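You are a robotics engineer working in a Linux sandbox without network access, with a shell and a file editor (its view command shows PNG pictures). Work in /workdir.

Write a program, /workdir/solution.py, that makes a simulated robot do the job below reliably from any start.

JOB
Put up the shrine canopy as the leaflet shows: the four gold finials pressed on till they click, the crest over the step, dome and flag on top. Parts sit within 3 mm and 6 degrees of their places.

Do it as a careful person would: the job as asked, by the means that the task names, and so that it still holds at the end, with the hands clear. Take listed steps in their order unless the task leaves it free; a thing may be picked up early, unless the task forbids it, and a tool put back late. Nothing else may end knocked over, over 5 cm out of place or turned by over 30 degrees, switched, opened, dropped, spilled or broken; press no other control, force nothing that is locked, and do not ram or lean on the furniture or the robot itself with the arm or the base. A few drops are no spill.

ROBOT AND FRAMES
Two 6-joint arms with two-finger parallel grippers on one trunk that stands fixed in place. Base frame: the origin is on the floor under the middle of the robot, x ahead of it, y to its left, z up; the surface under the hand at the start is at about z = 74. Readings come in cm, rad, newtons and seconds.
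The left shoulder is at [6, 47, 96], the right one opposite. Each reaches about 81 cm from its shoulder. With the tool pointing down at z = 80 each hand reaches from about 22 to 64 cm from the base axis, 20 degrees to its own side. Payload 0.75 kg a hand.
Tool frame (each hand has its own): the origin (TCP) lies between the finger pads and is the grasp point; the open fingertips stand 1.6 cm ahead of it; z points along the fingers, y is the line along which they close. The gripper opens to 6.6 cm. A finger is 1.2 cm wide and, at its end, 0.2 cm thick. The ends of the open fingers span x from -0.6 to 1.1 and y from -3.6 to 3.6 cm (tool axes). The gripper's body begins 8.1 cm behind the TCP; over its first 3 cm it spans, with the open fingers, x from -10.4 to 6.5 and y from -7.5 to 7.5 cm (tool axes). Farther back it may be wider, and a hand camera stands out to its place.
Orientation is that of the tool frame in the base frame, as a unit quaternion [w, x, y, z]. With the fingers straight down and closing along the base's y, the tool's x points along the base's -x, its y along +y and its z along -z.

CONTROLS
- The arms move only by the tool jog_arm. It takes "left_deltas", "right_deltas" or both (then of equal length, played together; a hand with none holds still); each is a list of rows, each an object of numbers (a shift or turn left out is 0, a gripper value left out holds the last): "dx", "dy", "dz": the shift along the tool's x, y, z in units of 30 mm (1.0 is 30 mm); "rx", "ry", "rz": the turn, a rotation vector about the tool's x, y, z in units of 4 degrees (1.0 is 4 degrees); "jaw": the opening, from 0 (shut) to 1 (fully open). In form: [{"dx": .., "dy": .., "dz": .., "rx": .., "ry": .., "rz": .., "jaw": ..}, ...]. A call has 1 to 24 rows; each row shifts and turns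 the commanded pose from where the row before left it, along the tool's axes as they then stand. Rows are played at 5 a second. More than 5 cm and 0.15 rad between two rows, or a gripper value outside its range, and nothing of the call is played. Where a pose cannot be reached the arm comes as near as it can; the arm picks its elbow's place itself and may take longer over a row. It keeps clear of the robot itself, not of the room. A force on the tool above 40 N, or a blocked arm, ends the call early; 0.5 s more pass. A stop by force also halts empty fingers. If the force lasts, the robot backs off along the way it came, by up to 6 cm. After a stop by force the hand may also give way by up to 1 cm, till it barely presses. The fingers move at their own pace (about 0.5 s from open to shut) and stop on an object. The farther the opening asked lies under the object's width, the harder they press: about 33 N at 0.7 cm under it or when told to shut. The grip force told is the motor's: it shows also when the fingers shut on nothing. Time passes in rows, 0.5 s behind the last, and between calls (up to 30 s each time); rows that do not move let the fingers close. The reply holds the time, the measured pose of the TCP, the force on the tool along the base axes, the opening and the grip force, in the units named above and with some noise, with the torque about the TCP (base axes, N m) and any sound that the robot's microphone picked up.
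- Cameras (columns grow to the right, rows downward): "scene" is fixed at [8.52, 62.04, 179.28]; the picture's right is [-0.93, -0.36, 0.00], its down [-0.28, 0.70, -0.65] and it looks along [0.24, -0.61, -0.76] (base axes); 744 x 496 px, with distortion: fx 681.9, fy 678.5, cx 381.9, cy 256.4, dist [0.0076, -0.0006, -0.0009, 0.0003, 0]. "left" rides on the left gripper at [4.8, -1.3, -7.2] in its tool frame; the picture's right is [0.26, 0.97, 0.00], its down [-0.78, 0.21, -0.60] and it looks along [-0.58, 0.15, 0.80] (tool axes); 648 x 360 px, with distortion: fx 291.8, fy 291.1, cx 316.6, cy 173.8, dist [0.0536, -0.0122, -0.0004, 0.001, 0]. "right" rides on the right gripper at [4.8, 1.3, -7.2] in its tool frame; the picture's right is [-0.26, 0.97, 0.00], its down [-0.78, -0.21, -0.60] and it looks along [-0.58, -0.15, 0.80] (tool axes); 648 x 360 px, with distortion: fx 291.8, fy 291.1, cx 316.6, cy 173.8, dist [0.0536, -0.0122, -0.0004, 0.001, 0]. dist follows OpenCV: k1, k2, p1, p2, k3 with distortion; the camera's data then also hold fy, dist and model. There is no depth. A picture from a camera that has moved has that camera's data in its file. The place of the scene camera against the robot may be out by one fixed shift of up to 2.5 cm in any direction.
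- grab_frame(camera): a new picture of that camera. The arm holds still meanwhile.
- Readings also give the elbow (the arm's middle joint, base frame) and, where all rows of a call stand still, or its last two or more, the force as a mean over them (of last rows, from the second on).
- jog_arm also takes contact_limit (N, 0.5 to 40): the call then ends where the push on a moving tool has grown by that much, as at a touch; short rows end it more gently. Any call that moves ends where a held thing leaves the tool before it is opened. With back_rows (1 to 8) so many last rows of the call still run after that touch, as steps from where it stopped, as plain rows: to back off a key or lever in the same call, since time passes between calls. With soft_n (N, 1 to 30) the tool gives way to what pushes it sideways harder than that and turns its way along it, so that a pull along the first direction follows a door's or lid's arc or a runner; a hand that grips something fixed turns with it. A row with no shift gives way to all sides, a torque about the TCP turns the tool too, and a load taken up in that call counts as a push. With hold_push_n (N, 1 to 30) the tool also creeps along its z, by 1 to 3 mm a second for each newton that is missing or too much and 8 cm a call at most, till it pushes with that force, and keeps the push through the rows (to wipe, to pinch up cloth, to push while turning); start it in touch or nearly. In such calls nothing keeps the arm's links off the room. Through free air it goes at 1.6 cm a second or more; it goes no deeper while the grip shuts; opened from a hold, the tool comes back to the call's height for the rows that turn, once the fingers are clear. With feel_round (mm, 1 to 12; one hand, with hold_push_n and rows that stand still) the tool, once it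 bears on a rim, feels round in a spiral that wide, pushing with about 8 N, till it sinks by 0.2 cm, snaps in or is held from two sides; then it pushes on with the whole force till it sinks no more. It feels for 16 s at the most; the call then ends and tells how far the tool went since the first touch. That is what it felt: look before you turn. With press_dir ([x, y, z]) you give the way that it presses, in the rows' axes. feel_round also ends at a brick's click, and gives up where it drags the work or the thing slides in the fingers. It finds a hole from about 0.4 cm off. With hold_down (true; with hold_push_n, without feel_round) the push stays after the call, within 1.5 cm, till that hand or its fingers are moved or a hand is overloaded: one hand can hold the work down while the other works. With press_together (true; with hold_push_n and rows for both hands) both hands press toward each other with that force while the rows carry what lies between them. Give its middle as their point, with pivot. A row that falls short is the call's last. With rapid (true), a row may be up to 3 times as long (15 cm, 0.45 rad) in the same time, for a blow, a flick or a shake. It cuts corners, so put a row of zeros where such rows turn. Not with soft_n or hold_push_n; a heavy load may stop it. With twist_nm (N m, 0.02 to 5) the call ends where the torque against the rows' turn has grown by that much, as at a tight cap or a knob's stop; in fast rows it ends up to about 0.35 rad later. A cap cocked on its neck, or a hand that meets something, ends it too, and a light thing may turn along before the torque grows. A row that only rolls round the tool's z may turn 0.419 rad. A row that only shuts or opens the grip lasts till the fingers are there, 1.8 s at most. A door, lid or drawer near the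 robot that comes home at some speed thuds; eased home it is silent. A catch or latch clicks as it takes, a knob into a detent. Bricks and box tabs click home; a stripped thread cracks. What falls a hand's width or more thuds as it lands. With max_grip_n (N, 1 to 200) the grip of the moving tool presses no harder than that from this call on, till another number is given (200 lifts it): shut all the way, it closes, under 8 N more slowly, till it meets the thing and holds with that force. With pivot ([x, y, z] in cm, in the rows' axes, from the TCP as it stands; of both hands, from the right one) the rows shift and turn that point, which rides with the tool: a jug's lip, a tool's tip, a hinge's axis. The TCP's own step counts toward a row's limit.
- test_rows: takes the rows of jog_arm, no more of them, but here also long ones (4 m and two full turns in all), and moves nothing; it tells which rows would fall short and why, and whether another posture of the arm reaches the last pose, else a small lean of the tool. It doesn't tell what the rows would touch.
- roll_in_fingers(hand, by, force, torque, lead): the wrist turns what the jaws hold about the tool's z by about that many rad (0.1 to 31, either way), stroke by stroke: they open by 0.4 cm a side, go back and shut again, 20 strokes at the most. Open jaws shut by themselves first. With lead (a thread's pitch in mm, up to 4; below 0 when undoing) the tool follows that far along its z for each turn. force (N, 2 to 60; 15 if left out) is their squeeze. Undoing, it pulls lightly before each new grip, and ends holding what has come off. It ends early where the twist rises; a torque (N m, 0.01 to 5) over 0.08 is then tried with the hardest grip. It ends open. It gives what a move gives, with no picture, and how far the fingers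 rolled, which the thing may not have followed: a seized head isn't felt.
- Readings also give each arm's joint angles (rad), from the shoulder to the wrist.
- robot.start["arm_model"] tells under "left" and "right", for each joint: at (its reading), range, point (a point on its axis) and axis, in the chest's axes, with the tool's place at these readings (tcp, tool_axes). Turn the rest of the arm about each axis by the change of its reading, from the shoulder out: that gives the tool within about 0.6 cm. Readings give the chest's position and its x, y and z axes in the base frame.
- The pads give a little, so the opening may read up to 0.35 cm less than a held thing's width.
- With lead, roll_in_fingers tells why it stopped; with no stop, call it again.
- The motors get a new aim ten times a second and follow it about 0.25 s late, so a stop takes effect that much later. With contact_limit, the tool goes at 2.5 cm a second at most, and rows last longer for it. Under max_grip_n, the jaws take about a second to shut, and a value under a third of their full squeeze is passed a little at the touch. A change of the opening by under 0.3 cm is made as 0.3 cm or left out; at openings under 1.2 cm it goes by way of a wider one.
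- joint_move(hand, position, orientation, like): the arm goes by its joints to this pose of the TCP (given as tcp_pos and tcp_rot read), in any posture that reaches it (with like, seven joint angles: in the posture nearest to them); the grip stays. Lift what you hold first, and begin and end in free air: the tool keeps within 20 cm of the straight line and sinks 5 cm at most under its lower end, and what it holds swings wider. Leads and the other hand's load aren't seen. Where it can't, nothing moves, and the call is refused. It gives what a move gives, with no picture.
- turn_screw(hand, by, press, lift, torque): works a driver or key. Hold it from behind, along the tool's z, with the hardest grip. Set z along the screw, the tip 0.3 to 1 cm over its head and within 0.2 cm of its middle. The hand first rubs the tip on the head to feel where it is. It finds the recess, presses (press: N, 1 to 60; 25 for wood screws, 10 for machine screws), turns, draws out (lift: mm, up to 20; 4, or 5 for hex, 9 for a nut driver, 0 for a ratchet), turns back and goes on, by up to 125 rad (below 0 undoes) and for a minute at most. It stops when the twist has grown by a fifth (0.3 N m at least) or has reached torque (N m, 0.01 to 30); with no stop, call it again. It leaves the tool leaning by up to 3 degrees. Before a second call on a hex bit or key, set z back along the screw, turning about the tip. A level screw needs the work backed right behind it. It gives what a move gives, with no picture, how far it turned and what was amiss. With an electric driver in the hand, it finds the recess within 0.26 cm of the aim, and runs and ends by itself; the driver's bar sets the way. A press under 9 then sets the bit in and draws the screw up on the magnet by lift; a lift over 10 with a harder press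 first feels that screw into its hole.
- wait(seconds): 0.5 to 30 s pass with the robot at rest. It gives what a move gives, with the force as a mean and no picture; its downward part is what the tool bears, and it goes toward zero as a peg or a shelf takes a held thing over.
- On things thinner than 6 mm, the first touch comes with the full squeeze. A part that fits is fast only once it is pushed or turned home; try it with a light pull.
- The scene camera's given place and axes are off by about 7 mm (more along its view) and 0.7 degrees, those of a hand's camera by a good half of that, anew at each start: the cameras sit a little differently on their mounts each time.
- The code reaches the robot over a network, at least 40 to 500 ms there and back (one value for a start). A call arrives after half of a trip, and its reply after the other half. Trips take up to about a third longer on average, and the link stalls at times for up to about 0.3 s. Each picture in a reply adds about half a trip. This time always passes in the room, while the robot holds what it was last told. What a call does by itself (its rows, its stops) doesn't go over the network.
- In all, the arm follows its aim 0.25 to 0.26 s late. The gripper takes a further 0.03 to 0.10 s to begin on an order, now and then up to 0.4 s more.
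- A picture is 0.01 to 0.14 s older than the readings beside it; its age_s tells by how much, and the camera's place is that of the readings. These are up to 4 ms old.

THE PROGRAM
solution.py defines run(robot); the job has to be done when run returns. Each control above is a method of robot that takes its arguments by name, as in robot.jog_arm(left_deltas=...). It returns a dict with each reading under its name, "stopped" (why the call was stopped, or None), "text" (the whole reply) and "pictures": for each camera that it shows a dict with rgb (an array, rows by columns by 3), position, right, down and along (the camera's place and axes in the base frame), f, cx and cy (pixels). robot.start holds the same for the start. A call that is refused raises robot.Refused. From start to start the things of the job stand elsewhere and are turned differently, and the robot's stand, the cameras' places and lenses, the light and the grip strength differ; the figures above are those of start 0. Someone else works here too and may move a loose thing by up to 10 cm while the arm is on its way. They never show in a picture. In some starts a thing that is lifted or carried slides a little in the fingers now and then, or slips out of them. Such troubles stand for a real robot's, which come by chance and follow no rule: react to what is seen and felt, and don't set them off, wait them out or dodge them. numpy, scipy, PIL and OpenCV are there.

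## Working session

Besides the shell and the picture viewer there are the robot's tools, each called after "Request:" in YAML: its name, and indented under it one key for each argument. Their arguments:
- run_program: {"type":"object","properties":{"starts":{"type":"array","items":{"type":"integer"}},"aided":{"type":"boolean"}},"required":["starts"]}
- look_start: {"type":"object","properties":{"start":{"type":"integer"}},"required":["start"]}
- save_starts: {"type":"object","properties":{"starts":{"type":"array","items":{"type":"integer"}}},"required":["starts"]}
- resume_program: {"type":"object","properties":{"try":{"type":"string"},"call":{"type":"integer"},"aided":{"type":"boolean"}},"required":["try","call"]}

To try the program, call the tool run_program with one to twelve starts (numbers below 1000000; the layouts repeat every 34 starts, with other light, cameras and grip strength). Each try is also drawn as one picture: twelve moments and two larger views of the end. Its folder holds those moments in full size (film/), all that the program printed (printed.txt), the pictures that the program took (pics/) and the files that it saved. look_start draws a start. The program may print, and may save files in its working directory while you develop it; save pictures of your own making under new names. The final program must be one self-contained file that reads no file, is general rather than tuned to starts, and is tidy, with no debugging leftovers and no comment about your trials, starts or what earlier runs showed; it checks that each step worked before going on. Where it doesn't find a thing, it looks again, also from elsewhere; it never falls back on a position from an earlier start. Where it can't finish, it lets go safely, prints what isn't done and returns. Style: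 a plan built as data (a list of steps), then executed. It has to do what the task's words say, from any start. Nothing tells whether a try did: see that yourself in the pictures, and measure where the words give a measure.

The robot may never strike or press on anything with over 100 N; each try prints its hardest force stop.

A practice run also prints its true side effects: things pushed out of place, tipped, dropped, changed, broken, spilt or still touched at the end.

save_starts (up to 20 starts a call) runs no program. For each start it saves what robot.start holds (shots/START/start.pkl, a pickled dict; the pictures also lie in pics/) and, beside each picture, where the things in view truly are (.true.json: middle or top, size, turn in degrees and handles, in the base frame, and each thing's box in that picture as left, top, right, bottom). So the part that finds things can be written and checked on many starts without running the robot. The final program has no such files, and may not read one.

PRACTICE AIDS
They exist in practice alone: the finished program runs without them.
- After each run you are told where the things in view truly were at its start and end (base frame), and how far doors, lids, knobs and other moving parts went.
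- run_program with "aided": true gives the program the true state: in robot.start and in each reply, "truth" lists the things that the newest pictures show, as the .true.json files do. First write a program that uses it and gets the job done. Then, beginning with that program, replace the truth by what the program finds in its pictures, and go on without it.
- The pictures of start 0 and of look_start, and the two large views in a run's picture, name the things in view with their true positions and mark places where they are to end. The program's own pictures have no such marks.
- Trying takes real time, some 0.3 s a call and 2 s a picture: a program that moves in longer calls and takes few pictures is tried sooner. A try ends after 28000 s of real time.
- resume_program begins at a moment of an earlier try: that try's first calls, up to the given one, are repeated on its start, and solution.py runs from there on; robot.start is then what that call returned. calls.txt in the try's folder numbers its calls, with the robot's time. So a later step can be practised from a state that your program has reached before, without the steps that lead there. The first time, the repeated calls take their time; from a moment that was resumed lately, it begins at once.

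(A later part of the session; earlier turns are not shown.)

View /workdir/tmp/m1.png

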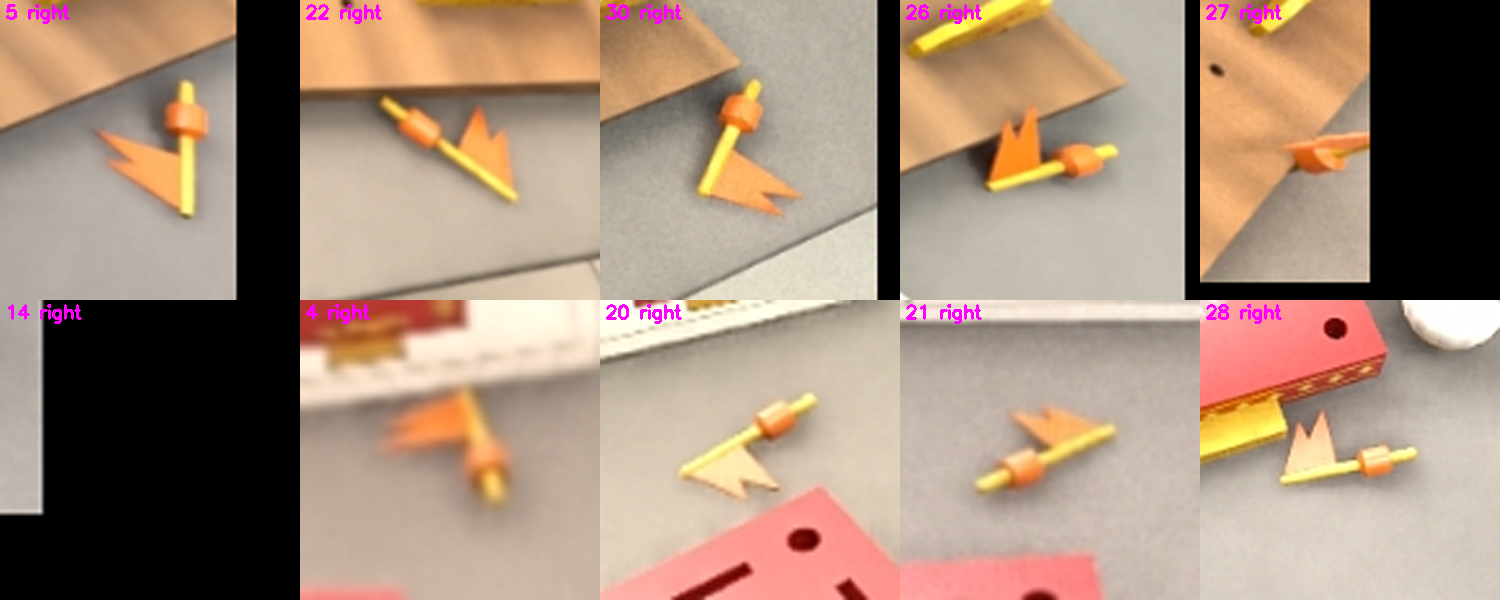

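```bash
cd /workdir && wc -l src/*.py && cat src/00_head.py src/10_maths.py src/20_shapes.py
```

```text
    43 src/00_head.py
   119 src/10_maths.py
   185 src/20_shapes.py
   238 src/30_vision.py
   317 src/40_world.py
    80 src/45_finding.py
   107 src/50_room.py
   166 src/60_rig.py
   115 src/65_scout.py
   124 src/70_grasps.py
   218 src/80_handling.py
   127 src/85_seating.py
   136 src/90_job.py
    47 src/95_plan.py
  2022 total
"""Put up the shrine canopy with two arms and their hand cameras.

The program keeps a model of the table: every part as a few convex pieces, and a
Kalman filter over their poses and the errors of both arms, fed by the edges in each
picture. Grasps, hand-overs and paths are planned in that model. The job itself is the
list PLAN at the end of the file. Lengths are in cm, angles in rad unless noted.
"""
from collections import Counter
from contextlib import suppress
from dataclasses import dataclass
from functools import cache
from itertools import product

import cv2
import numpy as np
from numpy.linalg import inv, norm
from scipy.sparse.csgraph import dijkstra
from scipy.spatial.transform import Rotation

cv2.setNumThreads(1)
RNG = np.random.default_rng(0)
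DEG = np.pi / 180
TABLE = 74.0
HANDS = ("left", "right")
OTHER = {"left": "right", "right": "left"}


class Trouble(Exception):
    """A step did not go as planned; it may be tried again."""


class NoWay(Trouble):
    """No grasp or path was found; nothing has moved."""


class Astray(Trouble):
    """A thing is not where the model has it."""

    def __init__(self, thing):
        super().__init__(f"the {thing.name} is not where it was")
        self.thing = thing


# ---------------------------------------------------------------- poses and kinematics

def turn(axis, angle):
    """Pose(s) turned about a coordinate axis (0, 1, 2 for x, y, z)."""
    angle = np.asarray(angle, float)
    i, j = (axis + 1) % 3, (axis + 2) % 3
    pose = np.tile(np.eye(4), angle.shape + (1, 1))
    pose[..., i, i] = pose[..., j, j] = np.cos(angle)
    pose[..., j, i] = np.sin(angle)
    pose[..., i, j] = -np.sin(angle)
    return pose


def shift(x, y=None, z=None):
    """Pose(s) shifted by a vector, or by three coordinates."""
    vector = np.asarray(x, float) if y is None else np.stack(np.broadcast_arrays(x, y, z), -1)
    pose = np.tile(np.eye(4), vector.shape[:-1] + (1, 1))
    pose[..., :3, 3] = vector
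    return pose


def from_twist(twist):
    pose = shift(twist[:3])
    pose[:3, :3] = Rotation.from_rotvec(twist[3:]).as_matrix()
    return pose


def to_twist(pose):
    return np.r_[pose[:3, 3], Rotation.from_matrix(pose[:3, :3]).as_rotvec()]


def apply(pose, points):
    """Points (n, 3) moved by a pose, or by each of a stack of poses."""
    return np.asarray(points) @ pose[..., :3, :3].swapaxes(-1, -2) + pose[..., None, :3, 3]


def adjoint(pose):
    """Maps a twist in the pose's own frame to the same twist in the outer frame."""
    rot, out = pose[:3, :3], np.zeros((6, 6))
    out[:3, :3] = out[3:, 3:] = rot
    out[:3, 3:] = np.cross(pose[:3, 3], rot.T).T
    return out


def unit(vector):
    return vector / (norm(vector, axis=-1, keepdims=True) + 1e-12)


def wrap(angle):
    return (angle + np.pi) % (2 * np.pi) - np.pi


def heading(vector):
    return np.arctan2(vector[..., 1], vector[..., 0])


def lean_of(pose):
    return np.arccos(np.clip(pose[..., 2, 2], -1, 1))


def between(start, goal, share):
    """The pose a share of the way from one to another."""
    return start @ from_twist(share * to_twist(inv(start) @ goal))


def apart_by(start, goal):
    """How far the rim of a board moves between two poses."""
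    twist = to_twist(inv(start) @ goal)
    return norm(twist[:2]) + 10 * abs(twist[5])


SHOULDER = {"left": np.array([6.0, 47.0, 96.0]), "right": np.array([6.0, -47.0, 96.0])}
MIRROR = {"left": np.array([-1, 1, 1, -1, 1, -1]), "right": np.ones(6)}
JOINT_AXES = (2, 1, 1, 2, 1, 2)
UPPER_ARM, FOREARM, HAND_LENGTH = np.array([5.955, 0.0, 30.0]), 30.0, 19.974
JOINT_LOW = np.array([-3.05, -1.81, 0.2, -3.05, -1.83, -3.05])
JOINT_HIGH = np.array([3.05, 1.22, 3.1, 3.05, 2.19, 3.05])


def links(hand, joints):
    """Frames of the six joints, and last that of the tool, for joint angles (..., 6)."""
    joints = np.asarray(joints) * MIRROR[hand]
    steps = (SHOULDER[hand], (0, 0, 0), UPPER_ARM, (0, 0, FOREARM), (0, 0, 0), (0, 0, 0))
    frames, frame = [], np.eye(4)
    for k, (step, axis) in enumerate(zip(steps, JOINT_AXES)):
        frame = frame @ shift(step) @ turn(axis, joints[..., k])
        frames.append(frame)
    return frames + [frame @ shift(0, 0, HAND_LENGTH)]


def forward(hand, joints):
    return links(hand, joints)[-1]


def jacobian(hand, joints):
    """Twist of the tool, in its own frame, for each joint's turn."""
    frames = links(hand, joints)
    back = inv(frames[-1])
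    columns = [adjoint(back @ frame)[:, 3 + axis] for frame, axis in zip(frames, JOINT_AXES)]
    return np.array(columns).T * MIRROR[hand]


def inverse(hand, tool, flip=False):
    """Joint angles (elbow up) for tool poses, and the reach that is left to the wrist."""
    wrist = tool[..., :3, 3] - HAND_LENGTH * tool[..., :3, 2] - SHOULDER[hand]
    upper, crook = norm(UPPER_ARM), np.arctan2(UPPER_ARM[0], UPPER_ARM[2])
    span = norm(wrist, axis=-1)
    bend = np.arccos(np.clip((span ** 2 - upper ** 2 - FOREARM ** 2) / (2 * upper * FOREARM), -1, 1))
    waist = heading(wrist)
    pitch = (np.arctan2(norm(wrist[..., :2], axis=-1), wrist[..., 2]) - crook
             - np.arctan2(FOREARM * np.sin(bend), upper + FOREARM * np.cos(bend)))
    rest = turn(1, -pitch - bend - crook) @ turn(2, -waist) @ tool
    roll, nod = heading(rest[..., :3, 2]), lean_of(rest)
    spin = np.arctan2(rest[..., 2, 1], -rest[..., 2, 0])
    half = np.where(flip, np.pi, 0.0)
    joints = [waist, pitch, bend + crook, wrap(roll + half), np.where(flip, -nod, nod), wrap(spin + half)]
    return np.stack(joints, -1) * MIRROR[hand], upper + FOREARM - span


# ---------------------------------------------------------------- shapes of the things

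ANY, RED, ORANGE, YELLOW, GREEN, BLUE, WOOD, WHITE, DARK, ROBOT, GLARE = range(11)
SIDES = 20


@dataclass
class Piece:
    """A convex piece between two polygons.

    Its kind tells which edges show: all ("flat"), rims and outline ("round"), only the
    upper polygon ("print", which has no bulk) or none ("blank").
    """
    lower: np.ndarray
    upper: np.ndarray
    colour: int
    kind: str = "flat"

    def hull(self):
        """The two polygons, with a cone widened to a cylinder."""
        if self.kind != "round":
            return self.lower, self.upper
        radius = max(self.lower[0, 0], self.upper[0, 0])
        return ring(radius, self.lower[0, 2]), ring(radius, self.upper[0, 2])


def ring(radius, z, x=0.0, y=0.0):
    angle = np.arange(SIDES) * 2 * np.pi / SIDES
    return np.c_[x + 1.005 * radius * np.cos(angle), y + 1.005 * radius * np.sin(angle), np.full(SIDES, z)]


def square(x0, x1, y0, y1, z):
    return np.array([(x0, y0, z), (x1, y0, z), (x1, y1, z), (x0, y1, z)], float)


def box(x0, x1, y0, y1, z0, z1, colour, kind="flat"):
    return [Piece(square(x0, x1, y0, y1, z0), square(x0, x1, y0, y1, z1), colour, kind)]


def lathe(start, *steps):
    """Turned body from a start (radius, z) and steps (radius, z, colour)."""
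    points = [start] + [step[:2] for step in steps]
    return [Piece(ring(*a), ring(*b), step[2], "round")
            for a, b, step in zip(points, points[1:], steps) if b[1] > a[1]]


def plate(outline, colour, half=0.3, kind="flat"):
    """Upright plate with a convex outline of (x, z) points."""
    faces = [np.array([(x, y, z) for x, z in outline], float) for y in (half, -half)]
    return [Piece(*faces, colour, kind)]


def mirrored(half):
    return list(half) + [(-x, z) for x, z in reversed(half) if x]


def spot(x, y, z, radius, colour=DARK):
    return [Piece(ring(radius, z, x, y), ring(radius, z + 0.004, x, y), colour, "print")]


def slot(x, y, z, length, width):
    return box(x - length / 2, x + length / 2, y - width / 2, y + width / 2, z, z + 0.004, DARK, "print")


def moved(pieces, pose):
    return [Piece(apply(pose, p.lower), apply(pose, p.upper), p.colour, p.kind) for p in pieces]


def planes_of(a, b):
    """Outward normals and offsets of the sides, then of the two ends, padded to one length."""
    caps = [np.cross(c, np.roll(c, -1, 0)).sum(0) for c in (a, b)]
    normals = unit(np.vstack([np.cross(np.roll(a + b, -1, 0) - a - b, b - a), caps]))
    anchors = np.vstack([a, a[0], b[0]])
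    normals *= np.sign(((anchors - (a + b).mean(0) / 2) * normals).sum(1))[:, None]
    return np.c_[normals, (normals * anchors).sum(1)][np.minimum(np.arange(SIDES + 2), len(a) + 1)]


def ball_round(points):
    middle = (points.min(0) + points.max(0)) / 2
    return np.r_[middle, norm(points - middle, axis=1).max()]


class Shape:
    """Pieces made ready for ray casts, distance tests and edge tracking."""

    def __init__(self, pieces):
        self.pieces = pieces
        self.corners = np.vstack([np.vstack([p.lower, p.upper]) for p in pieces])
        self.colours = np.array([p.colour for p in pieces])
        self.solid = np.array([p.kind != "print" for p in pieces])
        self.planes = np.array([planes_of(p.lower, p.upper) for p in pieces])
        self.hulls = np.array([planes_of(*p.hull()) for p in pieces])
        self.balls = np.array([ball_round(np.vstack(p.hull())) for p in pieces])
        self.middle, self.radius = ball_round(self.corners)[:3], ball_round(self.corners)[3]
        marks, spacing = [np.zeros((0, 9))], min(0.4, self.radius / 14)
        for k, piece in enumerate(pieces):
            a, b, n = piece.lower, piece.upper, len(piece.lower)
            along_a, along_b = np.roll(a, -1, 0) - a, np.roll(b, -1, 0) - b
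            edges = [(b[i], along_b[i], i, n + 1, 0) for i in range(n) if piece.kind != "blank"]
            if piece.kind in ("flat", "round"):
                edges += [(a[i], along_a[i], i, n, 0) for i in range(n)]
                edges += [(a[i], b[i] - a[i], i, (i - 1) % n, piece.kind == "round") for i in range(n)]
            for start, along, one, two, smooth in edges:
                count = int(np.clip(norm(along) / spacing, 1, 30))
                points = start + np.outer((np.arange(count) + 0.5) / count, along)
                rest = [*unit(along), k * (SIDES + 2) + one, k * (SIDES + 2) + two, smooth]
                marks.append(np.c_[points, np.tile(rest, (count, 1))])
        marks = np.vstack(marks)
        self.points, self.tangents = marks[:, :3], marks[:, 3:6]
        self.faces, self.smooth = marks[:, 6:8].astype(int), marks[:, 8] > 0


# Parts have their origin where they seat, x to the right, y to the back and z up.
CORNERS = [(-7.4, 5.9), (7.4, 5.9), (-7.4, -5.9), (7.4, -5.9)]
TRAY_TOP, PLINTH_TOP, PILLAR_TOP, ROOF_TOP, HUB_TOP, DOME_TOP = 2.0, 2.8, 12.2, 1.0, 3.4, 5.0
UPRIGHT = turn(0, 90 * DEG)
TRAY_HOLES = {"dome": (-8, -9.5), "flag": (-2, -9.5)}

SHAPES = {name: Shape(pieces) for name, pieces in {
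    "plinth": box(-9.5, 9.5, -8, 8, 0, PLINTH_TOP - 0.01, ANY)
    + box(-9.5, 9.5, -8, 8, PLINTH_TOP - 0.01, PLINTH_TOP, RED)
    + box(-3.5, 3.5, -9.8, -8, 0, 1.4, YELLOW)
    + [p for x, y in CORNERS for p in spot(x, y, PLINTH_TOP, 0.64)]
    + slot(0, 5.9, PLINTH_TOP, 10.08, 0.68)
    + slot(-7.4, 0, PLINTH_TOP, 0.68, 6.48) + slot(7.4, 0, PLINTH_TOP, 0.68, 6.48)
    + [Piece(ring(3.2, PLINTH_TOP), ring(3.2, PLINTH_TOP + 0.004), ANY, "blank")],
    "roof": box(-9.5, 9.5, -8, 8, 0, ROOF_TOP - 0.01, ANY)
    + box(-9.5, 9.5, -8, 8, ROOF_TOP - 0.01, ROOF_TOP, RED)
    + lathe((3.4, ROOF_TOP), (3.4, 1.13, GREEN), (2.6, 1.52, GREEN), (2.6, HUB_TOP, YELLOW))
    + [p for x, y in CORNERS for p in spot(x, y, ROOF_TOP, 0.44)]
    + slot(0, -6.8, ROOF_TOP, 4.08, 0.68) + spot(0, 0, HUB_TOP, 0.84),
    "screen": plate(mirrored([(6, 0)] + [(6 * np.cos(a), 8.2 + 2.6 * np.sin(a))
                                         for a in np.arange(5) * 18 * DEG] + [(0, 10.8)]), BLUE)
    + plate(mirrored([(5, -1.4), (5, 0)]), BLUE)
    + [Piece(*(apply(shift(0, y, 5.4) @ UPRIGHT, ring(3.9, 0)) for y in (-0.3, -0.304)), ANY, "blank")]
    + moved(spot(0, 0, 0.305, 0.48, RED), shift(0, 0, 5.4) @ UPRIGHT),
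    "railing": plate(mirrored([(4.4, 2.66), (4.4, 3.8)]), WHITE) + plate(mirrored([(4.4, 0), (4.4, 0.74)]), WHITE)
    + plate(mirrored([(3.2, -1.4), (3.2, 0)]), WHITE) + plate(mirrored([(4.15, 0.74), (4.15, 2.66)]), ANY, 0.25, "blank"),
    "crest": plate(mirrored([(4.2, 0), (4.2, 1.0), (3.2, 2.0), (2.2, 2.1)]), YELLOW)
    + plate(mirrored([(2.2, 2.1), (1.3, 3.3), (0, 4.2)]), YELLOW) + plate(mirrored([(2, -1), (2, 0)]), YELLOW),
    "pillar": lathe((0.45, -1.4), (0.6, -1.25, GREEN), (0.6, 0, GREEN), (1.1, 0, GREEN), (1.1, 1.15, GREEN),
                    (0.8, 1.5, YELLOW), (1.04, 1.8, YELLOW), (1.08, 2.25, RED), (0.78, 3.45, RED),
                    (0.97, 3.68, YELLOW), (0.83, 3.98, YELLOW), (0.83, 9.78, GREEN), (0.99, 10.05, YELLOW),
                    (0.76, 10.4, YELLOW), (0.95, 11.0, RED), (1.1, 11.4, GREEN), (1.1, PILLAR_TOP, GREEN),
                    (0.4, PILLAR_TOP, YELLOW), (0.4, 14.0, YELLOW), (0.2, 14.2, YELLOW)),
    "finial": lathe((0.97, 0), *[(r, z, YELLOW) for r, z in (
        (0.97, 0.2), (0.8, 0.42), (1.05, 1.0), (1.05, 1.72), (0.47, 2.3), (0.66, 2.5), (0.03, 3.42))]),
    "dome": lathe((0.65, -1.2), (0.8, -1.05, YELLOW), (0.8, 0, YELLOW), (2.25, 0, YELLOW), (2.25, 0.28, YELLOW),
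                  (2.64, 0.9, WHITE), (2.78, 1.7, WHITE), (2.57, 2.6, WHITE), (1.99, 3.4, WHITE), (1.19, 4.0, WHITE),
                  (0.75, 4.4, YELLOW), (0.9, 4.75, YELLOW), (0.8, DOME_TOP, YELLOW)) + spot(0, 0, DOME_TOP, 0.29),
    "flag": lathe((0.15, -1.4), (0.25, -1.3, YELLOW), (0.25, 0, YELLOW), (0.64, 0, ORANGE), (0.64, 1.3, ORANGE),
                  (0.25, 1.6, ORANGE), (0.25, 5.5, YELLOW))
    + plate([(0.2, 2.7), (3.35, 2.45), (1.85, 3.65), (0.2, 3.9)], ORANGE, 0.06)
    + plate([(0.2, 3.9), (1.85, 3.65), (2.85, 3.95), (0.2, 5.45)], ORANGE, 0.06),
    "parts tray": box(-12, 12, -14, 14, 0, TRAY_TOP, WOOD),
    "roof tray": box(-12, 12, -14, 14, 0, TRAY_TOP, WOOD)
    + spot(*TRAY_HOLES["dome"], TRAY_TOP, 0.84) + spot(*TRAY_HOLES["flag"], TRAY_TOP, 0.29),
}.items()}

TURNED = ("pillar", "finial", "dome")

# The things that stand loose on the table, and where the other parts come in the two trays.
KIT = {
    "parts tray": [("screen", 0, 11)] + [("railing", x, -3.5) for x in (-6, 6)]
    + [(name, x, y) for name, y in (("pillar", 4), ("finial", -10.5)) for x in (-8.4, -2.8, 2.8, 8.4)],
    "roof tray": [("roof", 0, 5), ("crest", 6.6, -9.5)],
    "plinth": [], "dome": [], "flag": [],
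}
BOARDS = ("parts tray", "roof tray", "plinth")

# Room to keep clear of: the leaning leaflet, the finished shrine, and the table before it is known.
BACKDROP = Shape(moved(box(0, 10, -90, 90, 0, 34, ANY, "blank"), turn(1, 28 * DEG)))
SHRINE = Shape(box(-9.5, 9.5, -9.8, 8, 0, 20, ANY, "blank"))
UNKNOWN = Shape(box(20, 80, -80, 60, TABLE, TABLE + 17, ANY, "blank"))

# The gripper in the tool frame; the finger is the one at +y, with the jaws shut.
FINGER = ([Piece(square(-0.6, 0.65, 0, 0.25, 1.6), square(-3.1, 2.3, 0.1, 2.65, -4.5), ROBOT, "blank")]
          + box(-3.1, 2.5, 0.1, 2.65, -7.5, -4.5, ROBOT, "blank"))
FINGERS = [Shape(FINGER), Shape(moved(FINGER, np.diag([1.0, -1.0, 1.0, 1.0])))]
PALM = Shape([p for sides in ((-3.3, 1.8, -7.5, 7.5, -10, -7.5), (-10.4, -3.3, -2.3, 2.3, -14, -9.3),
                              (-3.8, 3.4, -3.2, 3.2, -23, -10), (1.8, 6.5, -2.6, 2.6, -9.3, -6.8))
              for p in box(*sides, ROBOT, "blank")])
ARM = Shape(box(-2.6, 2.6, -2.6, 2.6, -FOREARM, 0, ROBOT, "blank"))
```

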